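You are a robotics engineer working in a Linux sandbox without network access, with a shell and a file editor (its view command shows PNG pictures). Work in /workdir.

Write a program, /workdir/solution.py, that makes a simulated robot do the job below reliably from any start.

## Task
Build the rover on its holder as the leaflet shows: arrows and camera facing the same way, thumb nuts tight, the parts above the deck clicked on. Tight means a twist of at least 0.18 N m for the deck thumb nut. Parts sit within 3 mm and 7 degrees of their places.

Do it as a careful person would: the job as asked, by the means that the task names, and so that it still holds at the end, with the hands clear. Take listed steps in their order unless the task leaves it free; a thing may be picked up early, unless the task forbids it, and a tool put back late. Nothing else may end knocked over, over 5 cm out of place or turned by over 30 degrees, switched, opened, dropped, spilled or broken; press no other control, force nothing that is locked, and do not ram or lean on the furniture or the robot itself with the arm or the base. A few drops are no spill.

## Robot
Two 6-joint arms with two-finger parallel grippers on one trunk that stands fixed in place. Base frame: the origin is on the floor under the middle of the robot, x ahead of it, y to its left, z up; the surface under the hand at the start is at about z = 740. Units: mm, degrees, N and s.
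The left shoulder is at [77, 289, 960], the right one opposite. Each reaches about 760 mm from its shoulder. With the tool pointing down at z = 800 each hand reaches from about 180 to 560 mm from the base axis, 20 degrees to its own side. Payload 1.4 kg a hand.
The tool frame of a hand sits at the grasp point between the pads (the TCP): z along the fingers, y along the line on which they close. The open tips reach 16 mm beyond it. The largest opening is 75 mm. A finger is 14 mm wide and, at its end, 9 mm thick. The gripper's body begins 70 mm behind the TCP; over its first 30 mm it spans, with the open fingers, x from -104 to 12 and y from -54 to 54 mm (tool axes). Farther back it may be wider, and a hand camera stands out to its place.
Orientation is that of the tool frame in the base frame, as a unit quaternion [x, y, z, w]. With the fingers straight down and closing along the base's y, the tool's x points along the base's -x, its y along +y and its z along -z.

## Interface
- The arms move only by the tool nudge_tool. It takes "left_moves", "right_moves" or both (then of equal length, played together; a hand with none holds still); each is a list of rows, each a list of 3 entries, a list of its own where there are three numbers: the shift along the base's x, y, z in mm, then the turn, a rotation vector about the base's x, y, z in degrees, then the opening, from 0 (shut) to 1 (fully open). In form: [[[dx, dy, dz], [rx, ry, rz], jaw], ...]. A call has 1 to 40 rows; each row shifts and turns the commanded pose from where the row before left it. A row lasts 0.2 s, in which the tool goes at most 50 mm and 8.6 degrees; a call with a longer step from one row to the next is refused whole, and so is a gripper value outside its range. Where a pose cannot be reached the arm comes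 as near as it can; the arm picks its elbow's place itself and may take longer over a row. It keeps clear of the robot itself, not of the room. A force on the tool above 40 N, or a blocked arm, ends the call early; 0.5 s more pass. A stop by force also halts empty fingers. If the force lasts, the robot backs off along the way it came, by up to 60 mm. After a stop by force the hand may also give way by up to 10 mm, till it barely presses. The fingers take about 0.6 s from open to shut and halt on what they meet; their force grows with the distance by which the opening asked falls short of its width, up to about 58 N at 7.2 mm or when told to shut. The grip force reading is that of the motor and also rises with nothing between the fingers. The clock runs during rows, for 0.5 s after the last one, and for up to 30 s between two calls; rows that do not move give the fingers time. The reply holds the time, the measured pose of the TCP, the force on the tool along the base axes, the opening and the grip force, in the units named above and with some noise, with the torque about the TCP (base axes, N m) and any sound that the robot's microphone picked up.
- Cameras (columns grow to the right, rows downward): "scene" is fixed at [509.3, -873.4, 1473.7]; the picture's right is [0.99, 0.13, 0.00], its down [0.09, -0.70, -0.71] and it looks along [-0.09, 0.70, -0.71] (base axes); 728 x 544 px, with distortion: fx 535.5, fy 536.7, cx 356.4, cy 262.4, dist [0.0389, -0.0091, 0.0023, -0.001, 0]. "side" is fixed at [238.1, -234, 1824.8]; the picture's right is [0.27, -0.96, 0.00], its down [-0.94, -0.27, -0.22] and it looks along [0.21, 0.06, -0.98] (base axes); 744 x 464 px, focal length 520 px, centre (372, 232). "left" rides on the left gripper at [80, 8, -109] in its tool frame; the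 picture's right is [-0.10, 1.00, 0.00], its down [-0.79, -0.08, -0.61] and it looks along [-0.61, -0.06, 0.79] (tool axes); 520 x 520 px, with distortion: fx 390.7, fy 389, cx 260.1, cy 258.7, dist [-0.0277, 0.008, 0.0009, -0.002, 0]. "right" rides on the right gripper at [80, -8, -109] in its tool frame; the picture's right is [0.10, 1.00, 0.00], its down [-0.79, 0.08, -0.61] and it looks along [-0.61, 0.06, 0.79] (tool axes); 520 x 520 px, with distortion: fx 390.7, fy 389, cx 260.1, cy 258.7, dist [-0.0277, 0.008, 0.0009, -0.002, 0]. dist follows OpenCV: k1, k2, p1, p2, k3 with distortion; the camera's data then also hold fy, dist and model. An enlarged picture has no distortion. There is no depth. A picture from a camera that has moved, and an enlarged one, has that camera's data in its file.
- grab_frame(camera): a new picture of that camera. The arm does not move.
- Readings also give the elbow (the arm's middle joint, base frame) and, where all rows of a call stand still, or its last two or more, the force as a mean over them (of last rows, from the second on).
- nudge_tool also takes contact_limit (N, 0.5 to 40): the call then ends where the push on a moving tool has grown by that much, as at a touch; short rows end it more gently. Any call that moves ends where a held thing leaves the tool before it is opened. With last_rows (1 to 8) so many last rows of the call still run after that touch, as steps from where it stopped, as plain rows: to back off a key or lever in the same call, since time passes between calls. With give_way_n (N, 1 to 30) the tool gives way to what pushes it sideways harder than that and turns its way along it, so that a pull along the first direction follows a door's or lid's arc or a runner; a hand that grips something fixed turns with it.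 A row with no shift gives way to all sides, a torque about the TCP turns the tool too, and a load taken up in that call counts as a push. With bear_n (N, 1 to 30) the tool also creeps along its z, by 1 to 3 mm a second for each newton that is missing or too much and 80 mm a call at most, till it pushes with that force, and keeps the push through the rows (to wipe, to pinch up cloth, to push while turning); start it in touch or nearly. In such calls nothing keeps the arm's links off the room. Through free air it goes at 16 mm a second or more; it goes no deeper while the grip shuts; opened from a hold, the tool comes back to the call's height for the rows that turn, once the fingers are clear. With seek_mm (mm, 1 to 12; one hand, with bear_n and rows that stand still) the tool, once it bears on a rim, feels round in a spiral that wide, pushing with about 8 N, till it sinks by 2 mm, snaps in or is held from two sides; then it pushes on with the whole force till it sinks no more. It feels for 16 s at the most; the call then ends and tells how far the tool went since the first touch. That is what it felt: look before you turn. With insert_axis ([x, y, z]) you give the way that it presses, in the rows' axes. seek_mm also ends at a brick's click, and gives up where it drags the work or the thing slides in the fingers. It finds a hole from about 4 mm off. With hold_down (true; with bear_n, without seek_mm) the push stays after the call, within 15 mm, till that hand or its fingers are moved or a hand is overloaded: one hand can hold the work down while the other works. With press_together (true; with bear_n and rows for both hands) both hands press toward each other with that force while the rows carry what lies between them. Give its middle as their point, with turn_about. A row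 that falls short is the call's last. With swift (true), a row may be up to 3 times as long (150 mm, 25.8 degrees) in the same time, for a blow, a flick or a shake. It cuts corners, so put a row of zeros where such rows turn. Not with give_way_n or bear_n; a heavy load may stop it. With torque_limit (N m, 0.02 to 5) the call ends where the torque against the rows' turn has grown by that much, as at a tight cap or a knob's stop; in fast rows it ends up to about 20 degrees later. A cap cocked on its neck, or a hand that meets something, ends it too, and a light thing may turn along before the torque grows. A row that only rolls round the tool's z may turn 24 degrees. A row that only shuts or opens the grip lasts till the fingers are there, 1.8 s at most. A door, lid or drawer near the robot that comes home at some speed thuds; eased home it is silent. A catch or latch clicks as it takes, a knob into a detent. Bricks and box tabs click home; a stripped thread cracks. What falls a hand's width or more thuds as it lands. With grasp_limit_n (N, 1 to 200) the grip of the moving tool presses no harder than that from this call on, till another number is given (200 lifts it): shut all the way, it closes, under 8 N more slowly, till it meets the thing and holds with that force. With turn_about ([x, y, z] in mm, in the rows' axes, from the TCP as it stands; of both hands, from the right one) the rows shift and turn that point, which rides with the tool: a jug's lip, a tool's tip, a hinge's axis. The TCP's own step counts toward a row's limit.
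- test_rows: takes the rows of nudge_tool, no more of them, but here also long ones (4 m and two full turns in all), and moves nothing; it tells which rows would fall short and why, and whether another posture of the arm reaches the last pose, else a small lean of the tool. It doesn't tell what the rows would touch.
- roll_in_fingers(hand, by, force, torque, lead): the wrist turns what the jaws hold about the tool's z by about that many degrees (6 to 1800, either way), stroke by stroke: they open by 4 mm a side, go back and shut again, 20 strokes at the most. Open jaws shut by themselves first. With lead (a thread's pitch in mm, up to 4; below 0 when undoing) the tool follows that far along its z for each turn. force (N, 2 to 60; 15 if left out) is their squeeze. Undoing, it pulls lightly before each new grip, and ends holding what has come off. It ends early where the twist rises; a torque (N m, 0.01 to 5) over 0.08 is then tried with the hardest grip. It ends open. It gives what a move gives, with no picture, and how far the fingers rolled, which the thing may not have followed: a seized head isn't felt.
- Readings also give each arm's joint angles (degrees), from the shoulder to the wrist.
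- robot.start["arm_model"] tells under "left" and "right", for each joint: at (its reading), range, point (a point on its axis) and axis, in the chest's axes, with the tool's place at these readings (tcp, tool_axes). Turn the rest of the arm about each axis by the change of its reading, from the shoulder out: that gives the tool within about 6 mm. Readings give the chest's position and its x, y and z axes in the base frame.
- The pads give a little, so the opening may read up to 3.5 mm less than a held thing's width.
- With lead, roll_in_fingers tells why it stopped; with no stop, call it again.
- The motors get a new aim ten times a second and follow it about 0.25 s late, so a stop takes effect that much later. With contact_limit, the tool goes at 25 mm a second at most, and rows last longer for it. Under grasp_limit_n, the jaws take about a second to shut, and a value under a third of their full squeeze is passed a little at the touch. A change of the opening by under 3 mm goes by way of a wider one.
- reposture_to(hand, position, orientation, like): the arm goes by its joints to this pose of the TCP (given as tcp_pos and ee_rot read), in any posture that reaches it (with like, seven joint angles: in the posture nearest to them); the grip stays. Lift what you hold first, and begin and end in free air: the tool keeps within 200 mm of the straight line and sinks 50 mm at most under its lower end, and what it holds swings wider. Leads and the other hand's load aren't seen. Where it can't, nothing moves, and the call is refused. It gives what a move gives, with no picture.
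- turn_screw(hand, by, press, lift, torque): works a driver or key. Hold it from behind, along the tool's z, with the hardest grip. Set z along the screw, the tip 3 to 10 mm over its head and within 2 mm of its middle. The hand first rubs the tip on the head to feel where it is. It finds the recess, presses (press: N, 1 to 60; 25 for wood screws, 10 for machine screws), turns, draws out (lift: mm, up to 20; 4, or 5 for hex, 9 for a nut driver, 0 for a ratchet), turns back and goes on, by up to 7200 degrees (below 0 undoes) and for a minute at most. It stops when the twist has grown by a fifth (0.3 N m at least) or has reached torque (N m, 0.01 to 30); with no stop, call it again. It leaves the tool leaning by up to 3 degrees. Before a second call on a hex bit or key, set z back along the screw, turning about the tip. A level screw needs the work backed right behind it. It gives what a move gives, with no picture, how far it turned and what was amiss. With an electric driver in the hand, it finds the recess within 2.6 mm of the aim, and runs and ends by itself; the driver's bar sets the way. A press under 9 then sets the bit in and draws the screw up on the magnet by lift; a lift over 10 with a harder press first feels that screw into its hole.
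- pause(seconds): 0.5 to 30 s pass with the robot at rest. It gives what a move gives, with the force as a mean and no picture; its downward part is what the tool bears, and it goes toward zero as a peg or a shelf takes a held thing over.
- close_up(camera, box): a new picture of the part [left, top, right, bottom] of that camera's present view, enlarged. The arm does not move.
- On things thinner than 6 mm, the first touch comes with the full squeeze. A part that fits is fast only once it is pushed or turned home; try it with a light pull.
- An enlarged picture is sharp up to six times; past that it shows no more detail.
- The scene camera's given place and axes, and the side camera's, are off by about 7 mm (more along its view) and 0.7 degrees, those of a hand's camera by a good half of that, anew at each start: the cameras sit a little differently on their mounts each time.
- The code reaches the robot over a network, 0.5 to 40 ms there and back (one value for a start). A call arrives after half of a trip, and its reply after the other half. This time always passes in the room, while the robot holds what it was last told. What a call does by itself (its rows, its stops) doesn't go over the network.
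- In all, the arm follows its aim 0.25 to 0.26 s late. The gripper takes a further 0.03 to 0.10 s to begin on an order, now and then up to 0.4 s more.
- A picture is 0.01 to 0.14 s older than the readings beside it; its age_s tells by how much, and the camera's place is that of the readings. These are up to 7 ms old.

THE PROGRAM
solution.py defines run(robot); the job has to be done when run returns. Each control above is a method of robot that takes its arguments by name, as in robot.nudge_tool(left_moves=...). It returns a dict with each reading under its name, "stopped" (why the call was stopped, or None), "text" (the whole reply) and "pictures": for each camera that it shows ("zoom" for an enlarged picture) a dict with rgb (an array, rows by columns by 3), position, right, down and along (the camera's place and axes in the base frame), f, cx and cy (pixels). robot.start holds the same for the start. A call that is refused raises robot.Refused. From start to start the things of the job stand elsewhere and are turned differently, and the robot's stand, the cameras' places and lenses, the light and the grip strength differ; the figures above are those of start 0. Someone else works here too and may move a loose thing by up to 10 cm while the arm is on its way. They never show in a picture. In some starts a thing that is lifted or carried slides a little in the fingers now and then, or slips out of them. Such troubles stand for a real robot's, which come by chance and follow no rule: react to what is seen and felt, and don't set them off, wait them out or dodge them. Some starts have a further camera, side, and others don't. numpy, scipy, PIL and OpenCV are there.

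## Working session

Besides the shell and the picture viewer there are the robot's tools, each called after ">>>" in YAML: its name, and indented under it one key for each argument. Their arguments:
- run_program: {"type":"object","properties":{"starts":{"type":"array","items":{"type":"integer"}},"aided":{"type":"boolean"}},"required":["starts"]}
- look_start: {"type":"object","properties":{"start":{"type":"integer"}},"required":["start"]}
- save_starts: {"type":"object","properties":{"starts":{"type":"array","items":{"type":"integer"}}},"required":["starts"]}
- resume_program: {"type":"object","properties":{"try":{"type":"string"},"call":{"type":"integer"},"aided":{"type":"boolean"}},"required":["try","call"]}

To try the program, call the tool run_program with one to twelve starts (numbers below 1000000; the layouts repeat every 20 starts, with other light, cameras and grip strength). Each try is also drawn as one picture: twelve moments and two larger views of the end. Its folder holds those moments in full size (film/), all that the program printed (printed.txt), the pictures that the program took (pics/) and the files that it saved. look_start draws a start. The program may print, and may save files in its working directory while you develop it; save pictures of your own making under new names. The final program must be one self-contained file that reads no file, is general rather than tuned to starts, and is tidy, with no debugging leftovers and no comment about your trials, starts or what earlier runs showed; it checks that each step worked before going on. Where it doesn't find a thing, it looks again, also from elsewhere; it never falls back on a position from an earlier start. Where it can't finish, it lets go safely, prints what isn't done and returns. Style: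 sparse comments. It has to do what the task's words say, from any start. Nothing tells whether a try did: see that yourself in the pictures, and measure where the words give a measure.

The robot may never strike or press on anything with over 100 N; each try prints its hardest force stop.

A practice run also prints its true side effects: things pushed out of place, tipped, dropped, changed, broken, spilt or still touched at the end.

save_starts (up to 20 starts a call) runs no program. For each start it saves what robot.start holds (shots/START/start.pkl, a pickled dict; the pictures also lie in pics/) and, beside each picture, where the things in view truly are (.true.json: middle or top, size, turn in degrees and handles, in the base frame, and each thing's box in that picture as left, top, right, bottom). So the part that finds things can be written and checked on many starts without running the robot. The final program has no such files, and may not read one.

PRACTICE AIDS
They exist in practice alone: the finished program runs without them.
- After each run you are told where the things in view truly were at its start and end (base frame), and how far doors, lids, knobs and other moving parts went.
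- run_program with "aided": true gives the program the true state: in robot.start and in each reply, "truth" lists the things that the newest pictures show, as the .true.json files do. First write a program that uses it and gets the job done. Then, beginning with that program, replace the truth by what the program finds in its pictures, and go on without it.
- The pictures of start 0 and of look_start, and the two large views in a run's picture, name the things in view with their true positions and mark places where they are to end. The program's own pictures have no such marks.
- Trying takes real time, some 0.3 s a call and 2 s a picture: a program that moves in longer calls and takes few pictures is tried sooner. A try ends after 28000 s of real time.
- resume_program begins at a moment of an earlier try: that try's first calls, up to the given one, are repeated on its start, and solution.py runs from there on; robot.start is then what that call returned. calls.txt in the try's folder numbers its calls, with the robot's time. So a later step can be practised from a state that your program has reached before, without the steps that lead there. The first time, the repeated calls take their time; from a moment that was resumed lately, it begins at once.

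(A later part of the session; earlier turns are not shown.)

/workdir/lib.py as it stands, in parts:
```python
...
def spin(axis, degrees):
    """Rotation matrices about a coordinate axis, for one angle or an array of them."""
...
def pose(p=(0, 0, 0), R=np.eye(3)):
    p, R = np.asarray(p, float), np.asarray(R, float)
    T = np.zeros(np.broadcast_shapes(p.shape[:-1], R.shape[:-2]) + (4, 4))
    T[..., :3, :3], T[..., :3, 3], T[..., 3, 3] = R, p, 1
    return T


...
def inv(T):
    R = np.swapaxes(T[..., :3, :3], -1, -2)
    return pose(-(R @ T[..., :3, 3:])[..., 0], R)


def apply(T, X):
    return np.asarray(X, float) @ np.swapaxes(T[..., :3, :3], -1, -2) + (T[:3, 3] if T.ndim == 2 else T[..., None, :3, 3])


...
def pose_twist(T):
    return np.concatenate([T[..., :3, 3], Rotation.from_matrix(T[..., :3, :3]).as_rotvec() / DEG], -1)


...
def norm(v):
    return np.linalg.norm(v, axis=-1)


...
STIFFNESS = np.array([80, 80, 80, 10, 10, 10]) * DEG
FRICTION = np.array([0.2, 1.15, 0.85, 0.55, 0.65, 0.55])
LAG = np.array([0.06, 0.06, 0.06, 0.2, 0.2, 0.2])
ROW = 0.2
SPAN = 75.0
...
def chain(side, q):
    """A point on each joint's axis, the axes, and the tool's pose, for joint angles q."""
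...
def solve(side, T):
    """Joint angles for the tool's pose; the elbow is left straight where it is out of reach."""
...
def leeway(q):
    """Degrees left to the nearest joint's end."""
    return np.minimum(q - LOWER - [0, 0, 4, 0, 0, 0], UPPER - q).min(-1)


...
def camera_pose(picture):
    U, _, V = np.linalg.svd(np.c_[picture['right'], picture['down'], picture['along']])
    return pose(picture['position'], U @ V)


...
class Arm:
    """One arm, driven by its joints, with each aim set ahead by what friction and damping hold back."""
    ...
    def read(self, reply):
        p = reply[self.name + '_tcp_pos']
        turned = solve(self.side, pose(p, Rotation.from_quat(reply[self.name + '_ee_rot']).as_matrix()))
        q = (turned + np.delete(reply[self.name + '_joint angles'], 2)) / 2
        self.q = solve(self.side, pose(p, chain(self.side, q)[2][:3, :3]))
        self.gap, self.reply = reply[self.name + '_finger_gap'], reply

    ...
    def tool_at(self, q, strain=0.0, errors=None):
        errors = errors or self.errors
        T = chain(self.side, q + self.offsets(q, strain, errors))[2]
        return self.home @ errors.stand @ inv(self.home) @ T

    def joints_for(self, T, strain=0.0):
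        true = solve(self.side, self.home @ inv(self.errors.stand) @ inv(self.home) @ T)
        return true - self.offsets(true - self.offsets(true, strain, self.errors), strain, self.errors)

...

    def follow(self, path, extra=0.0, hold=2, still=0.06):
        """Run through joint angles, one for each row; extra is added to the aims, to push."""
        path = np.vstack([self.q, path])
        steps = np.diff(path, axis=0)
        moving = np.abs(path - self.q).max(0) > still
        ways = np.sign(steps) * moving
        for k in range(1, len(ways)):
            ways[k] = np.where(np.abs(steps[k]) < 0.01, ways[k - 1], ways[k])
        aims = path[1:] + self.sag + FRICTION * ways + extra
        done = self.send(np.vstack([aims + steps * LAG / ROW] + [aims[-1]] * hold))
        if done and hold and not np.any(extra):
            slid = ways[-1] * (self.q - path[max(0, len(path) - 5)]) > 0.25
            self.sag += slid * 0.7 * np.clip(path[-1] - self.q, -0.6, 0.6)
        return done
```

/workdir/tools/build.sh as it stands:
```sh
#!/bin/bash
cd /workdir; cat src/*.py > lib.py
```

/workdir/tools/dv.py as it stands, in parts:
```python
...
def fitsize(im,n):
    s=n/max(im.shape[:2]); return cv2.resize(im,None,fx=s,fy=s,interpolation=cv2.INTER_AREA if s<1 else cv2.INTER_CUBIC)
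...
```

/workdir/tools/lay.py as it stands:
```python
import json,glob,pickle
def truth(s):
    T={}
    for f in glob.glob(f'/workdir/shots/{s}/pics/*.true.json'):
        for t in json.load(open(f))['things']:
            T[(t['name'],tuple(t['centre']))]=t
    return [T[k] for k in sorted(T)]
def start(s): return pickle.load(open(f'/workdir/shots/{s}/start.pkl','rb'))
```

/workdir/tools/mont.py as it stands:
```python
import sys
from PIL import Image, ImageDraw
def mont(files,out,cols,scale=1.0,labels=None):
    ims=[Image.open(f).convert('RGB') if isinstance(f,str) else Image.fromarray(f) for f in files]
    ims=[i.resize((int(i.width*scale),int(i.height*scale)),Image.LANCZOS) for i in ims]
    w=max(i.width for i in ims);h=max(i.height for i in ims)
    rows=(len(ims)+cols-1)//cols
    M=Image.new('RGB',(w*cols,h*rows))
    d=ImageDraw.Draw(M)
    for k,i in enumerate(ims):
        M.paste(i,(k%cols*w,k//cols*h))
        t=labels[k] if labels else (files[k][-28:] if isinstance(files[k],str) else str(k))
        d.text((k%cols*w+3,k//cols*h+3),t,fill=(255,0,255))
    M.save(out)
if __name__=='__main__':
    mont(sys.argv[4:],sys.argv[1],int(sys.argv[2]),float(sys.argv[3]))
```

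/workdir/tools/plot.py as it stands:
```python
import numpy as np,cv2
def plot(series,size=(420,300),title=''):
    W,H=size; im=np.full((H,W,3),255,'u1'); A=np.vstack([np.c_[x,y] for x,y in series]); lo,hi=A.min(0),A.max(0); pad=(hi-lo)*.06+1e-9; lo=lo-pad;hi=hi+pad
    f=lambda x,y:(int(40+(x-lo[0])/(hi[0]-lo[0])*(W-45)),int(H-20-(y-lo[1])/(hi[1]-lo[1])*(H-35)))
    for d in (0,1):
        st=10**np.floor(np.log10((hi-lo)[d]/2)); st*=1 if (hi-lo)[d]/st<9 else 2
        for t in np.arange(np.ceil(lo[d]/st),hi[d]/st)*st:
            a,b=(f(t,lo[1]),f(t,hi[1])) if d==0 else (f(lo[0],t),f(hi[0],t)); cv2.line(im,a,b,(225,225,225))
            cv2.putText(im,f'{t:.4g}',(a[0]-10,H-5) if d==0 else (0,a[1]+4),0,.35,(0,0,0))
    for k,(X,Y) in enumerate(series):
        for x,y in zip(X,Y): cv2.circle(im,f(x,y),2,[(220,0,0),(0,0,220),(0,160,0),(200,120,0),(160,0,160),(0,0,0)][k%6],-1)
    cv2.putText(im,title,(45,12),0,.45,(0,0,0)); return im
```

>>> run_program:
  starts: [1]

```text
start 1: the program ran to its end; ended at 195 s after 66 calls; force stops 0; side effects: none; picture: runs/011_start1/film.png
truly, at the start (base frame, mm): wheel drive middle [471.0, 313.0, 762.0], turned 142.0 degrees; wheel drive middle [505.0, 175.0, 762.0], turned -18.0 degrees; wheel drive middle [625.0, 325.0, 762.0], turned 27.0 degrees; battery pack middle [402.0, 150.0, 752.0], turned -96.0 degrees; deck spacer middle [381.0, 301.0, 760.0], turned 57.0 degrees; deck spacer middle [321.0, -143.0, 760.0], turned 103.0 degrees; deck spacer middle [456.0, 93.0, 760.0], turned -100.0 degrees; rover deck middle [425.0, -425.0, 754.0], turned -84.0 degrees; deck thumb nut middle [512.0, 20.0, 747.0], turned -69.0 degrees; deck thumb nut middle [339.0, 24.0, 747.0], turned -2.0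 degrees; deck thumb nut middle [697.0, -167.0, 747.0], turned -17.0 degrees; driver board middle [614.0, -277.0, 749.0], turned 63.0 degrees; camera mast middle [605.0, -375.0, 787.0], turned -7.0 degrees; mast camera middle [726.0, -422.0, 763.0], turned -168.0 degrees; stop button middle [532.0, -590.0, 755.0], turned 27.0 degrees; rover chassis middle [450.0, -130.0, 793.0], turned -90.0 degrees
truly, at the end (base frame, mm): wheel drive middle [471.0, 313.0, 762.0], turned 142.0 degrees; wheel drive middle [505.0, 175.0, 762.0], turned -18.0 degrees; wheel drive middle [625.0, 325.0, 762.0], turned 27.0 degrees; battery pack middle [402.0, 150.0, 752.0], turned -96.0 degrees; deck spacer middle [381.0, 301.0, 760.0], turned 57.0 degrees; deck spacer middle [321.0, -143.0, 760.0], turned 103.0 degrees; deck spacer middle [456.0, 93.0, 760.0], turned -100.0 degrees; rover deck middle [425.0, -425.0, 754.0], turned -84.0 degrees; deck thumb nut middle [512.0, 20.0, 747.0], turned -69.0 degrees; deck thumb nut middle [339.0, 24.0, 747.0], turned -2.0 degrees; deck thumb nut middle [697.0, -167.0, 747.0], turned -17.0 degrees; driver board middle [614.0, -277.0, 749.0], turned 63.0 degrees; camera mast middle [605.0, -375.0, 787.0], turned -7.0 degrees; mast camera middle [726.0, -422.0, 763.0], turned -168.0 degrees; stop button middle [532.0, -590.0, 755.0], turned 27.0 degrees; rover chassis middle [450.0, -130.0, 793.0], turned -90.0 degrees
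```

```bash
cd /workdir; ./py -c "
from dv import *
from plot import plot
L=pickle.load(open('runs/011_start1/log.pkl','rb'))
F=np.array([l[2]['right_mean force'] for l in L]); P=np.array([chain(1,l[0])[2][:3,3] for l in L]); Q=np.array([l[2]['right_tcp_pos'] for l in L]); k=np.arange(len(L))
Fp=[]
for a,q,r in L:
    p,ax,T=chain(1,q); J=np.c_[np.cross(ax,T[:3,3]-p)/1000,ax]; Fp.append(-np.linalg.solve(J,STIFFNESS*(a-q))[:3])
Fp=np.array(Fp)
mont([plot([(k,F[:,i]),(k,Fp[:,i])],(560,360),'F'+'xyz'[i]) for i in range(3)]+[plot([(k,Q[:,i]-Q[0,i]),(k,P[:,i]-Q[0,i])],(560,360),'p'+'xyz'[i]) for i in range(3)],'v/a.png',3,1,['']*6)
"
```

```text
(no output)
```

View /workdir/v/a.png

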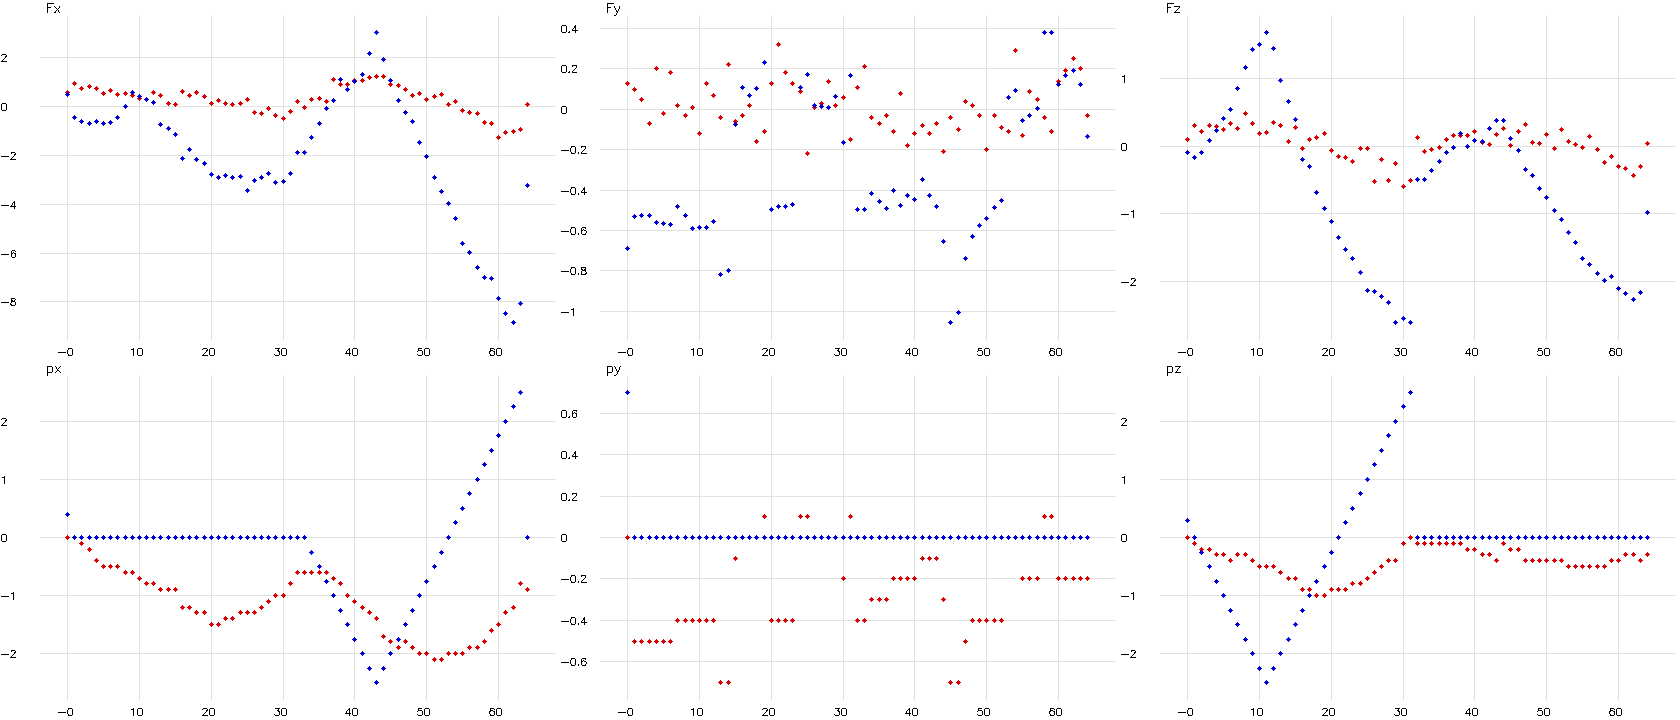

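```bash
cd /workdir; cat > solution.py <<'E'
import sys,pickle; sys.path[:0]=['/workdir','/workdir/tools']
from lib import *
np.set_printoptions(suppress=True,precision=2,linewidth=170)
def run(robot):
    a=Arm(robot,'right'); log=[]
    def send(A):
        a.send(np.array(A)); log.append((a.aim.copy(),a.q.copy(),a.reply))
    T=pose((440,-330,900.),np.diag([-1.,1,-1])); q0=solve(1,T)
    a.follow(np.linspace(a.q,q0,16)[1:],hold=5); d=np.array([1,1,-1,1,-1,1.])
    for k in [0]*10+list(range(40)):
        t=q0+0.03*k
        send([t-d*(FRICTION+1.2)]*2+[t+d*FRICTION]*5)
    for k in [0]*10+list(range(20)):
        t=q0+0.03*k
        send([t-d*(FRICTION+1.2)]*2+list(np.linspace(t+d*(FRICTION-1.2),t+d*FRICTION,5))+[t+d*FRICTION]*3)
    pickle.dump(log,open('log.pkl','wb'))
E
tools/build.sh
```

```text
(no output)
```

>>> run_program:
  starts: [1]

```text
start 1: the program ran to its end; ended at 178 s after 81 calls; force stops 0; side effects: none; picture: runs/012_start1/film.png
truly, at the start (base frame, mm): wheel drive middle [471.0, 313.0, 762.0], turned 142.0 degrees; wheel drive middle [505.0, 175.0, 762.0], turned -18.0 degrees; wheel drive middle [625.0, 325.0, 762.0], turned 27.0 degrees; battery pack middle [402.0, 150.0, 752.0], turned -96.0 degrees; deck spacer middle [381.0, 301.0, 760.0], turned 57.0 degrees; deck spacer middle [321.0, -143.0, 760.0], turned 103.0 degrees; deck spacer middle [456.0, 93.0, 760.0], turned -100.0 degrees; rover deck middle [425.0, -425.0, 754.0], turned -84.0 degrees; deck thumb nut middle [512.0, 20.0, 747.0], turned -69.0 degrees; deck thumb nut middle [339.0, 24.0, 747.0], turned -2.0 degrees; deck thumb nut middle [697.0, -167.0, 747.0], turned -17.0 degrees; driver board middle [614.0, -277.0, 749.0],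 turned 63.0 degrees; camera mast middle [605.0, -375.0, 787.0], turned -7.0 degrees; mast camera middle [726.0, -422.0, 763.0], turned -168.0 degrees; stop button middle [532.0, -590.0, 755.0], turned 27.0 degrees; rover chassis middle [450.0, -130.0, 793.0], turned -90.0 degrees
truly, at the end (base frame, mm): wheel drive middle [471.0, 313.0, 762.0], turned 142.0 degrees; wheel drive middle [505.0, 175.0, 762.0], turned -18.0 degrees; wheel drive middle [625.0, 325.0, 762.0], turned 27.0 degrees; battery pack middle [402.0, 150.0, 752.0], turned -96.0 degrees; deck spacer middle [381.0, 301.0, 760.0], turned 57.0 degrees; deck spacer middle [321.0, -143.0, 760.0], turned 103.0 degrees; deck spacer middle [456.0, 93.0, 760.0], turned -100.0 degrees; rover deck middle [425.0, -425.0, 754.0], turned -84.0 degrees; deck thumb nut middle [512.0, 20.0, 747.0], turned -69.0 degrees; deck thumb nut middle [339.0, 24.0, 747.0], turned -2.0 degrees; deck thumb nut middle [697.0, -167.0, 747.0], turned -17.0 degrees; driver board middle [614.0, -277.0, 749.0], turned 63.0 degrees; camera mast middle [605.0, -375.0, 787.0], turned -7.0 degrees; mast camera middle [726.0, -422.0, 763.0], turned -168.0 degrees; stop button middle [532.0, -590.0, 755.0], turned 27.0 degrees; rover chassis middle [450.0, -130.0, 793.0], turned -90.0 degrees
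```

```bash
cd /workdir; ./py -c "
from dv import *
from plot import plot
L=pickle.load(open('runs/012_start1/log.pkl','rb'))
A=np.array([l[0] for l in L]);Q=np.array([l[1] for l in L]);J=np.array([np.delete(l[2]['right_joint angles'],2) for l in L]); k=np.arange(len(L)); d=np.array([1,1,-1,1,-1,1.])
mont([plot([(k,(Q-Q[0])[:,i]),(k,(A-d*FRICTION-Q[0])[:,i]),(k,(J-Q[0])[:,i])],(560,360),f'J{i+1}') for i in range(6)],'v/a.png',3,1,['']*6)
"
```

```text
(no output)
```

View /workdir/v/a.png

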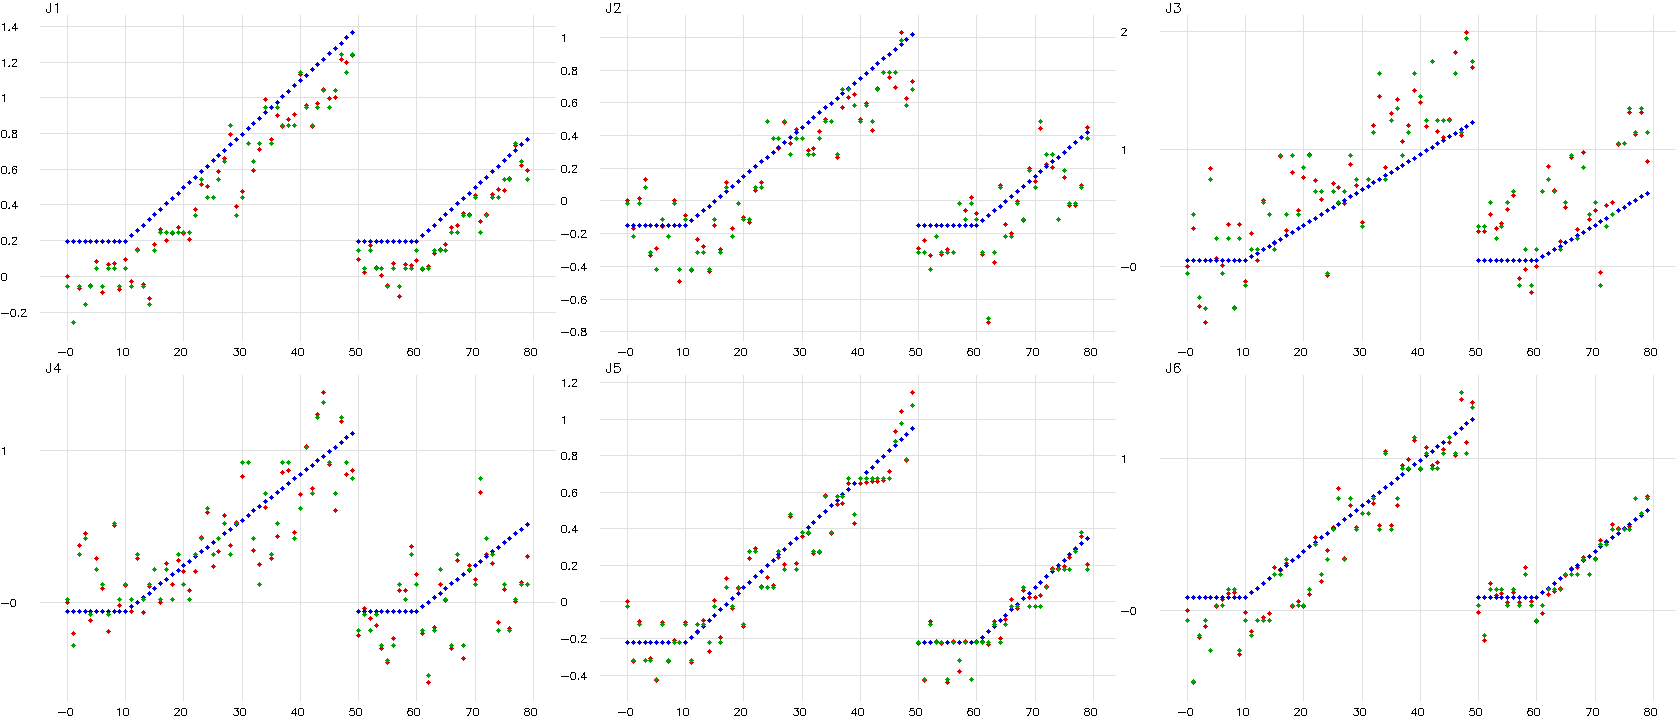

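```bash
cd /workdir; cat > solution.py <<'E'
import sys,pickle; sys.path[:0]=['/workdir','/workdir/tools']
from lib import *
np.set_printoptions(suppress=True,precision=2,linewidth=170)
def run(robot):
    a=Arm(robot,'right'); log=[]
    def send(A,**k):
        a.send(np.array(A),**k); log.append((a.aim.copy(),a.q.copy(),a.reply))
    T=pose((440,-330,920.),np.diag([-1.,1,-1])); q0=solve(1,T)
    a.follow(np.linspace(a.q,q0,16)[1:],hold=5); d=np.array([1,1,-1,1,-1,1.]); c=q0+d*(FRICTION+.5)
    for n,step,k in ((1,0,{}),(1,.08,{}),(12,.08,{}),(1,.25,{}),(1,.08,dict(contact_limit=30))):
        for i in range(24):
            c=c+d*step; send([c]*n,**k)
    pickle.dump(log,open('log.pkl','wb'))
E
tools/build.sh
```

```text
(no output)
```

>>> run_program:
  starts: [1]

```text
start 1: the program ran to its end; ended at 147 s after 121 calls; force stops 0; side effects: none; picture: runs/013_start1/film.png
truly, at the start (base frame, mm): wheel drive middle [471.0, 313.0, 762.0], turned 142.0 degrees; wheel drive middle [505.0, 175.0, 762.0], turned -18.0 degrees; wheel drive middle [625.0, 325.0, 762.0], turned 27.0 degrees; battery pack middle [402.0, 150.0, 752.0], turned -96.0 degrees; deck spacer middle [381.0, 301.0, 760.0], turned 57.0 degrees; deck spacer middle [321.0, -143.0, 760.0], turned 103.0 degrees; deck spacer middle [456.0, 93.0, 760.0], turned -100.0 degrees; rover deck middle [425.0, -425.0, 754.0], turned -84.0 degrees; deck thumb nut middle [512.0, 20.0, 747.0], turned -69.0 degrees; deck thumb nut middle [339.0, 24.0, 747.0], turned -2.0 degrees; deck thumb nut middle [697.0, -167.0, 747.0], turned -17.0 degrees; driver board middle [614.0, -277.0, 749.0], turned 63.0 degrees; camera mast middle [605.0, -375.0, 787.0], turned -7.0 degrees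; mast camera middle [726.0, -422.0, 763.0], turned -168.0 degrees; stop button middle [532.0, -590.0, 755.0], turned 27.0 degrees; rover chassis middle [450.0, -130.0, 793.0], turned -90.0 degrees
truly, at the end (base frame, mm): wheel drive middle [471.0, 313.0, 762.0], turned 142.0 degrees; wheel drive middle [505.0, 175.0, 762.0], turned -18.0 degrees; wheel drive middle [625.0, 325.0, 762.0], turned 27.0 degrees; battery pack middle [402.0, 150.0, 752.0], turned -96.0 degrees; deck spacer middle [381.0, 301.0, 760.0], turned 57.0 degrees; deck spacer middle [321.0, -143.0, 760.0], turned 103.0 degrees; deck spacer middle [456.0, 93.0, 760.0], turned -100.0 degrees; rover deck middle [425.0, -425.0, 754.0], turned -84.0 degrees; deck thumb nut middle [512.0, 20.0, 747.0], turned -69.0 degrees; deck thumb nut middle [339.0, 24.0, 747.0], turned -2.0 degrees; deck thumb nut middle [697.0, -167.0, 747.0], turned -17.0 degrees; driver board middle [614.0, -277.0, 749.0], turned 63.0 degrees; camera mast middle [605.0, -375.0, 787.0], turned -7.0 degrees; mast camera middle [726.0, -422.0, 763.0], turned -168.0 degrees; stop button middle [532.0, -590.0, 755.0], turned 27.0 degrees; rover chassis middle [450.0, -130.0, 793.0], turned -90.0 degrees
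```

```bash
cd /workdir; ./py -c "
from dv import *
from plot import plot
L=pickle.load(open('runs/013_start1/log.pkl','rb'))
A=np.array([l[0] for l in L]);Q=np.array([l[1] for l in L]); k=np.arange(len(L)); d=np.array([1,1,-1,1,-1,1.])
mont([plot([(k[g*24:g*24+24],((A-Q)*d)[g*24:g*24+24,i]) for g in range(5)],(560,360),f'J{i+1}') for i in range(6)],'v/a.png',3,1,['']*6)
"
```

```text
(no output)
```

View /workdir/v/a.png

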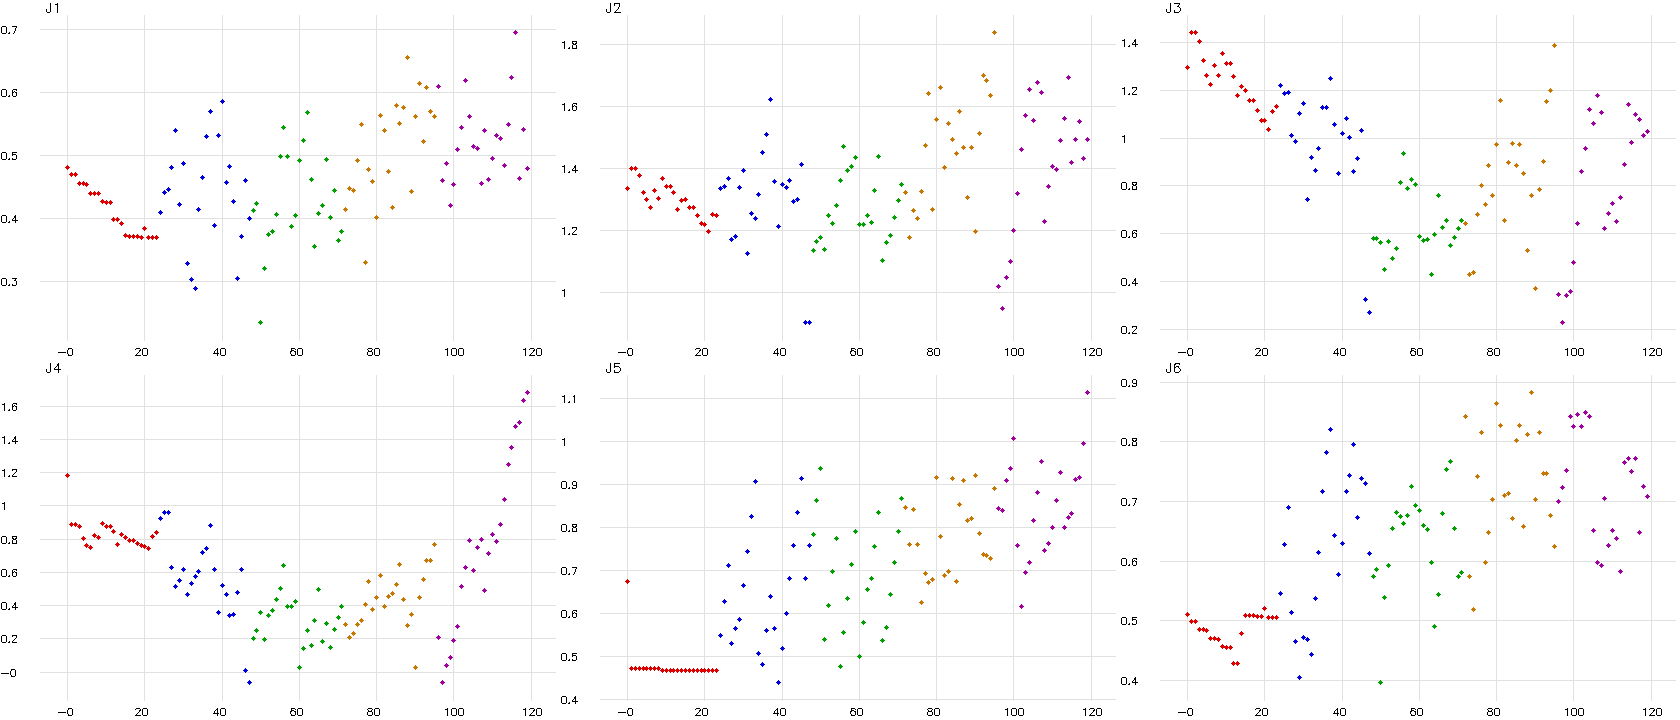

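```bash
cd /workdir
./py -c "
from dv import *
L=pickle.load(open('runs/007_start1/log.pkl','rb'))['pics']
print([(i,p['tag'],round(p['f'])) for i,p in enumerate(L)])
mont([fitsize((255*(p['rgb']/255.)**.6).astype('u1'),400) for p in L[:12]],'v/a.png',4,1)
"
```

```text
[(0, 'grip', 533), (1, 'tip', 1504), (2, 'grip', 534), (3, 'grip', 534), (4, 'grip', 533), (5, 'grip', 534), (6, 'tip', 1494), (7, 'grip', 534), (8, 'tip', 1494)]
```

View /workdir/v/a.png

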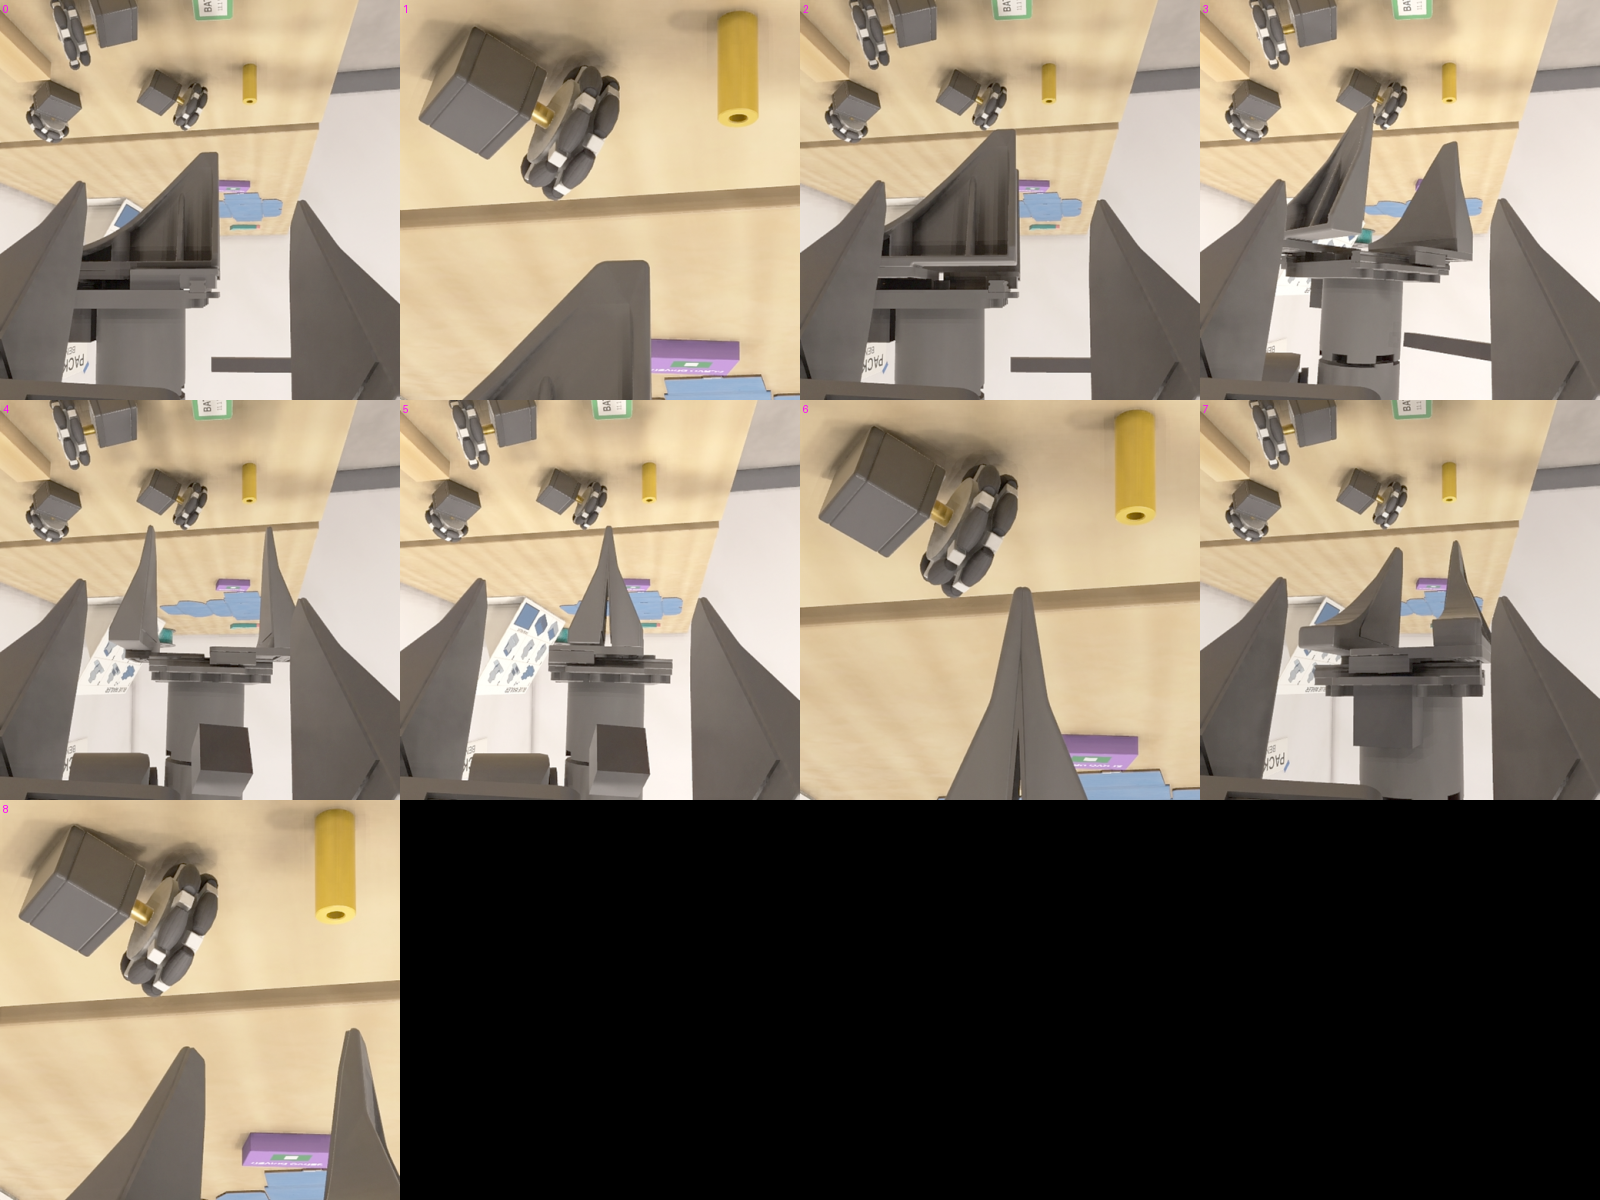

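```bash
cd /workdir; python3 - <<'E'
import re
s=open('src/40_arm.py').read()
s=s.replace("FRICTION = np.array([0.2, 1.15, 0.85, 0.55, 0.65, 0.55])","FRICTION = np.array([0.35, 1.3, 0.9, 0.55, 0.7, 0.6])")
s=s[:s.index("    def follow(self")]+'''    def follow(self, path, extra=0.0, hold=2, still=0.1):
        """Run through joint angles, one for each row; extra is added to the aims, to push."""
        path = np.vstack([self.q, path])
        steps = np.diff(path, axis=0)
        ways = np.sign(steps) * (np.abs(path - self.q).max(0) > still)
        for k in range(1, len(ways)):
            ways[k] = np.where(np.abs(steps[k]) < 0.01, ways[k - 1], ways[k])
        aims = path[1:] + self.sag + FRICTION * ways + extra
        aims[:-1] += (steps[1:] + steps[:-1]) / 2 * LAG / ROW
        done = self.send(np.vstack([aims] + [aims[-1]] * hold))
        if done and hold and not np.any(extra):
            slid = ways[-1] * (self.q - path[max(0, len(path) - 5)]) > 0.5
            self.sag += slid * 0.25 * np.clip(path[-1] - self.q, -0.6, 0.6)
        return done

    def paced(self, route, speed):
        """One set of joint angles for each row along a route, easing in and out; speed is in mm a second."""
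        route = np.vstack([np.linspace(a, b, 9)[:-1] for a, b in zip([self.q, *route], route)] + [route[-1]])
        T = chain(self.side, route)[2]
        steps = pose_twist(inv(T[:-1]) @ T[1:])
        seconds = np.r_[0, np.cumsum(np.maximum(norm(steps[:, :3]) / speed, norm(steps[:, 3:]) / min(38, speed / 3)))]
        rate = np.ones(int(seconds[-1] / ROW) + 2)
        rate[0], rate[-1] = 0.6, 0.4
        at = np.cumsum(rate) / rate.sum() * seconds[-1]
        return np.stack([np.interp(at, seconds, joint) for joint in route.T], 1)

    def go(self, route, speed=180.0, hold=2):
        return self.follow(self.paced(np.atleast_2d(route), speed), hold=hold)

    def set_jaw(self, width, rows=1):
        self.jaw = float(np.clip(width, 0, SPAN))
        return self.send([self.aim] * rows)

    def snap(self, point=None, radius=None):
        """A picture, enlarged round a point if one is given, and the readings that go with it."""
        box, full = [0, 0, 520, 520], self.robot.start['pictures'][self.name]
        if point is not None:
            x, y, z = apply(inv(self.tool @ self.camera), point)
            half = np.clip(full['f'] * radius / max(z, 1), 44, 260)
            middle = np.clip(np.array([x, y]) * full['f'] / max(z, 1) + [full['cx'], full['cy']], half, 520 - half)
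            box = np.r_[middle - half, middle + half].round().astype(int).tolist()
        picture = self.robot.close_up(camera=self.name, box=box)['pictures']['zoom']
        self.q = solve(self.side, camera_pose(picture) @ inv(self.mount))
        return picture

    def vantages(self, point, distance, slants=(10, 25, 40), rolls=(-40, 0, 40), rise=10):
        """Joint angles from which the camera sees a point just beyond the fingertips."""
        way, slant, roll = (g.ravel() for g in np.meshgrid(np.arange(0, 360, 20.0), slants, rolls))
        sight = spin(2, way) @ spin(1, -slant) @ np.array([[0, 1, 0], [1, 0, 0], [0, 0, -1.0]]) @ spin(2, roll)
        q = self.joints_for(pose(point - distance * sight[..., 2], sight @ spin(0, -rise)) @ inv(self.camera))
        return q[leeway(q) > 3]
'''
open('src/40_arm.py','w').write(s)
E
cat > solution.py <<'E'
import sys,pickle; sys.path[:0]=['/workdir','/workdir/tools']
from lib import *
from lay import truth
import os
np.set_printoptions(suppress=True,precision=2,linewidth=170)
def spread(Q,n,q0):
    W=np.array([1,1,1,1.5,1.5,.7]); out=[Q[np.argmin(norm((Q-q0)*W))]]
    while len(out)<n: out.append(Q[np.argmax(np.min([norm((Q-o)*W) for o in out],0))])
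    R=[out.pop(0)]
    while out: R.append(out.pop(int(np.argmin([norm((o-R[-1])*W) for o in out]))))
    return R
def run(robot):
    s=int(os.getcwd().split('start')[-1]); tr=truth(s%20); pics=[]
    arms={h:Arm(robot,h) for h in('left','right')}
    park={h:np.array([-30,5,100,75,90,-30.]) for h in arms}
    for h,a in arms.items(): a.go(park[h])
    def shot(a,tag,*k,**kw):
        p=a.snap(*k); pics.append(dict(p,arm=a.name,tag=tag,q=a.q.copy(),aim=a.aim.copy(),sag=a.sag.copy(),gap=a.gap,mount=a.mount,**kw))
    def safe(a,Q,z):
        T=a.tool_at(Q); low=apply(T,[[0,46,16],[0,-46,16],[80,0,-95],[-104,54,-60],[-104,-54,-60]])
        return Q[(low[...,2].min(1)>z)&(low[...,0].max(1)<600+low[...,2].min(1)-800)]
    def move(a,q):
        m=np.linspace(a.q,q,12); z=a.tool_at(m)[:,2,3].min()
        a.go(q,hold=4)
    ch=[t for t in tr if 'chassis' in t['name']][0]
    for h,a in arms.items():
        c=np.r_[ch['centre'][:2],770]
        Q=safe(a,np.vstack([a.vantages(c,d,(10,25,38),rise=5) for d in(260,320)]),870)
        for q in spread(Q,9,a.q): move(a,q); shot(a,'chassis',c,135)
        if s==1:
            for t in tr:
                c=np.array(t['centre']); 
                if (c[1]>0)!=(h=='left') or 'chassis' in t['name']: continue
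                if 'spacer' in t['name'] and c[1]!=301 or 'nut' in t['name'] and c[0]!=512 or 'drive'==t['name'][-5:] and c[0]==625: continue
                big='rover deck' in t['name']
                Q=safe(a,np.vstack([a.vantages(c,d,(10,30,50),(-30,0,30)) for d in((230,260) if big else (220,260,320))]),855)
                print(t['name'],len(Q))
                if len(Q):
                  for q in spread(Q,min(len(Q),5),a.q): move(a,q); shot(a,t['name'],c,max(t['size'])*.5+12 if not big else 125,truth=t)
        T=pose((470,420 if h=='left' else -560,960),spin(2,-60 if h=='left' else 60)@spin(1,-0)@np.diag([-1.,1,-1]))
        T=pose((380,250 if h=='left' else -500,950),np.diag([-1.,1,-1])@spin(1,15)); move(a,a.joints_for(T))
        for g in(75,45,20): a.set_jaw(g,3); shot(a,'fing')
        a.jaw=75; a.go(park[h])
    pickle.dump(pics,open('log.pkl','wb'))
E
tools/build.sh
```

```text
(no output)
```

>>> run_program:
  starts: [1,8,14,3]

```text
start 1: the program ran to its end; ended at 289 s after 147 calls; force stops 0; side effects: none; picture: runs/014_start1/film.png
truly, at the start (base frame, mm): wheel drive middle [471.0, 313.0, 762.0], turned 142.0 degrees; wheel drive middle [505.0, 175.0, 762.0], turned -18.0 degrees; wheel drive middle [625.0, 325.0, 762.0], turned 27.0 degrees; battery pack middle [402.0, 150.0, 752.0], turned -96.0 degrees; deck spacer middle [381.0, 301.0, 760.0], turned 57.0 degrees; deck spacer middle [321.0, -143.0, 760.0], turned 103.0 degrees; deck spacer middle [456.0, 93.0, 760.0], turned -100.0 degrees; rover deck middle [425.0, -425.0, 754.0], turned -84.0 degrees; deck thumb nut middle [512.0, 20.0, 747.0], turned -69.0 degrees; deck thumb nut middle [339.0, 24.0, 747.0], turned -2.0 degrees; deck thumb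 nut middle [697.0, -167.0, 747.0], turned -17.0 degrees; driver board middle [614.0, -277.0, 749.0], turned 63.0 degrees; camera mast middle [605.0, -375.0, 787.0], turned -7.0 degrees; mast camera middle [726.0, -422.0, 763.0], turned -168.0 degrees; stop button middle [532.0, -590.0, 755.0], turned 27.0 degrees; rover chassis middle [450.0, -130.0, 793.0], turned -90.0 degrees
truly, at the end (base frame, mm): wheel drive middle [471.0, 313.0, 762.0], turned 142.0 degrees; wheel drive middle [505.0, 175.0, 762.0], turned -18.0 degrees; wheel drive middle [625.0, 325.0, 762.0], turned 27.0 degrees; battery pack middle [402.0, 150.0, 752.0], turned -96.0 degrees; deck spacer middle [381.0, 301.0, 760.0], turned 57.0 degrees; deck spacer middle [321.0, -143.0, 760.0], turned 103.0 degrees; deck spacer middle [456.0, 93.0, 760.0], turned -100.0 degrees; rover deck middle [425.0, -425.0, 754.0], turned -84.0 degrees; deck thumb nut middle [512.0, 20.0, 747.0], turned -69.0 degrees; deck thumb nut middle [339.0, 24.0, 747.0], turned -2.0 degrees; deck thumb nut middle [697.0, -167.0, 747.0], turned -17.0 degrees; driver board middle [614.0, -277.0, 749.0], turned 63.0 degrees; camera mast middle [605.0, -375.0, 787.0], turned -7.0 degrees; mast camera middle [726.0, -422.0, 763.0], turned -168.0 degrees; stop button middle [532.0, -590.0, 755.0], turned 27.0 degrees; rover chassis middle [450.0, -130.0, 793.0], turned -90.0 degrees
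battery pack 81
deck spacer 124
deck thumb nut 23
wheel drive 92
wheel drive 75
camera mast 44
driver board 19
mast camera 1
rover deck 36
stop button 28

start 8: the program ran to its end; ended at 83 s after 54 calls; force stops 0; side effects: none; picture: runs/014_start8/film.png
truly, at the start (base frame, mm): wheel drive middle [408.0, 254.0, 762.0], turned -89.0 degrees; wheel drive middle [509.0, 117.0, 762.0], turned 145.0 degrees; wheel drive middle [698.0, 14.0, 762.0], turned -23.0 degrees; battery pack middle [489.0, -49.0, 752.0], turned -174.0 degrees; deck spacer middle [417.0, 187.0, 760.0], turned -63.0 degrees; deck spacer middle [331.0, 14.0, 760.0], turned -61.0 degrees; deck spacer middle [320.0, -256.0, 760.0], turned 31.0 degrees; rover deck middle [405.0, -577.0, 754.0], turned -179.0 degrees; deck thumb nut middle [584.0, 255.0, 747.0], turned -71.0 degrees; deck thumb nut middle [380.0, 23.0, 747.0], turned 61.0 degrees; deck thumb nut middle [347.0, 92.0, 747.0], turned 107.0 degrees; driver board middle [522.0, -425.0, 749.0], turned 79.0 degrees; camera mast middle [594.0, -128.0, 787.0], turned -173.0 degrees; mast camera middle [578.0, -687.0, 763.0], turned -137.0 degrees; stop button middle [433.0, -425.0, 755.0], turned -80.0 degrees; rover chassis middle [450.0, -230.0, 793.0], turned -90.0 degrees
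truly, at the end (base frame, mm): wheel drive middle [408.0, 254.0, 762.0], turned -89.0 degrees; wheel drive middle [509.0, 117.0, 762.0], turned 145.0 degrees; wheel drive middle [698.0, 14.0, 762.0], turned -23.0 degrees; battery pack middle [489.0, -49.0, 752.0], turned -174.0 degrees; deck spacer middle [417.0, 187.0, 760.0], turned -63.0 degrees; deck spacer middle [331.0, 14.0, 760.0], turned -61.0 degrees; deck spacer middle [320.0, -256.0, 760.0], turned 31.0 degrees; rover deck middle [405.0, -577.0, 754.0], turned -179.0 degrees; deck thumb nut middle [584.0, 255.0, 747.0], turned -71.0 degrees; deck thumb nut middle [380.0, 23.0, 747.0], turned 61.0 degrees; deck thumb nut middle [347.0, 92.0, 747.0], turned 107.0 degrees; driver board middle [522.0, -425.0, 749.0], turned 79.0 degrees; camera mast middle [594.0, -128.0, 787.0], turned -173.0 degrees; mast camera middle [578.0, -687.0, 763.0], turned -137.0 degrees; stop button middle [433.0, -425.0, 755.0], turned -80.0 degrees; rover chassis middle [450.0, -230.0, 793.0], turned -90.0 degrees

start 14: the program crashed; ended at 3 s after 2 calls; force stops 0; side effects: none; picture: runs/014_start14/film.png
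truly, at the start (base frame, mm): wheel drive middle [622.0, 230.0, 765.0], turned -68.0 degrees; wheel drive middle [551.0, 131.0, 772.0], turned 179.0 degrees; wheel drive middle [618.0, -59.0, 762.0], turned 2.0 degrees; battery pack middle [349.0, 206.0, 752.0], turned 33.0 degrees; deck spacer middle [635.0, 46.0, 760.0], turned -120.0 degrees; deck spacer middle [506.0, 240.0, 760.0], turned -114.0 degrees; deck spacer middle [396.0, 86.0, 760.0], turned 15.0 degrees; rover deck middle [396.0, -436.0, 754.0], turned -91.0 degrees; deck thumb nut middle [467.0, 32.0, 747.0], turned -16.0 degrees; deck thumb nut middle [375.0, 11.0, 747.0], turned 115.0 degrees; deck thumb nut middle [293.0, -109.0, 747.0], turned 1.0 degrees; driver board middle [542.0, -276.0, 749.0], turned -103.0 degrees; camera mast middle [652.0, -582.0, 787.0], turned -19.0 degrees; mast camera middle [680.0, -492.0, 763.0], turned 41.0 degrees; stop button middle [566.0, -531.0, 755.0], turned -59.0 degrees; servo driver box middle [394.0, 740.0, 748.0], turned -15.0 degrees
truly, at the end (base frame, mm): wheel drive middle [622.0, 230.0, 765.0], turned -68.0 degrees; wheel drive middle [551.0, 131.0, 772.0], turned 179.0 degrees; wheel drive middle [618.0, -59.0, 762.0], turned 2.0 degrees; battery pack middle [349.0, 206.0, 752.0], turned 33.0 degrees; deck spacer middle [635.0, 46.0, 760.0], turned -120.0 degrees; deck spacer middle [506.0, 240.0, 760.0], turned -114.0 degrees; deck spacer middle [396.0, 86.0, 760.0], turned 15.0 degrees; rover deck middle [396.0, -436.0, 754.0], turned -91.0 degrees; deck thumb nut middle [467.0, 32.0, 747.0], turned -16.0 degrees; deck thumb nut middle [375.0, 11.0, 747.0], turned 115.0 degrees; deck thumb nut middle [293.0, -109.0, 747.0], turned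 1.0 degrees; driver board middle [542.0, -276.0, 749.0], turned -103.0 degrees; camera mast middle [652.0, -582.0, 787.0], turned -19.0 degrees; mast camera middle [680.0, -492.0, 763.0], turned 41.0 degrees; stop button middle [566.0, -531.0, 755.0], turned -59.0 degrees; rover chassis middle [400.0, -180.0, 793.0], turned -90.0 degrees
Traceback (most recent call last):
  File "solution.py", line 25, in run
    ch=[t for t in tr if 'chassis' in t['name']][0]
       ~~~~~~~~~~~~~~~~~~~~~~~~~~~~~~~~~~~~~~~~~^^^
IndexError: list index out of range

start 3: the program crashed; ended at 3 s after 2 calls; force stops 0; side effects: none; picture: runs/014_start3/film.png
truly, at the start (base frame, mm): wheel drive middle [545.0, 186.0, 766.0], turned 142.0 degrees; wheel drive middle [478.0, 14.0, 762.0], turned -6.0 degrees; wheel drive middle [589.0, -274.0, 762.0], turned 166.0 degrees; battery pack middle [311.0, -84.0, 752.0], turned -180.0 degrees; deck spacer middle [275.0, -10.0, 760.0], turned 62.0 degrees; deck spacer middle [690.0, 64.0, 760.0], turned 51.0 degrees; deck spacer middle [356.0, 36.0, 760.0], turned 67.0 degrees; rover deck middle [386.0, -483.0, 754.0], turned -87.0 degrees; deck thumb nut middle [346.0, 127.0, 747.0], turned -115.0 degrees; deck thumb nut middle [277.0, 151.0, 747.0], turned 131.0 degrees; deck thumb nut middle [522.0, 266.0, 747.0], turned 4.0 degrees; driver board middle [567.0, -363.0, 749.0], turned -127.0 degrees; camera mast middle [541.0, -556.0, 787.0], turned 178.0 degrees; mast camera middle [486.0, -717.0, 763.0], turned 138.0 degrees; stop button middle [735.0, -569.0, 755.0], turned -7.0 degrees; servo driver box middle [394.0, 690.0, 748.0], turned -15.0 degrees
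truly, at the end (base frame, mm): wheel drive middle [545.0, 186.0, 766.0], turned 142.0 degrees; wheel drive middle [478.0, 14.0, 762.0], turned -6.0 degrees; wheel drive middle [589.0, -274.0, 762.0], turned 166.0 degrees; battery pack middle [311.0, -84.0, 752.0], turned -180.0 degrees; deck spacer middle [275.0, -10.0, 760.0], turned 62.0 degrees; deck spacer middle [690.0, 64.0, 760.0], turned 51.0 degrees; deck spacer middle [356.0, 36.0, 760.0], turned 67.0 degrees; rover deck middle [386.0, -483.0, 754.0], turned -87.0 degrees; deck thumb nut middle [346.0, 127.0, 747.0], turned -115.0 degrees; deck thumb nut middle [277.0, 151.0, 747.0], turned 131.0 degrees; deck thumb nut middle [522.0, 266.0, 747.0], turned 4.0 degrees; driver board middle [567.0, -363.0, 749.0], turned -127.0 degrees; camera mast middle [541.0, -556.0, 787.0], turned 178.0 degrees; mast camera middle [486.0, -717.0, 763.0], turned 138.0 degrees; stop button middle [735.0, -569.0, 755.0], turned -7.0 degrees; rover chassis middle [400.0, -230.0, 793.0], turned -90.0 degrees
Traceback (most recent call last):
  File "solution.py", line 25, in run
    ch=[t for t in tr if 'chassis' in t['name']][0]
       ~~~~~~~~~~~~~~~~~~~~~~~~~~~~~~~~~~~~~~~~~^^^
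IndexError: list index out of range
```

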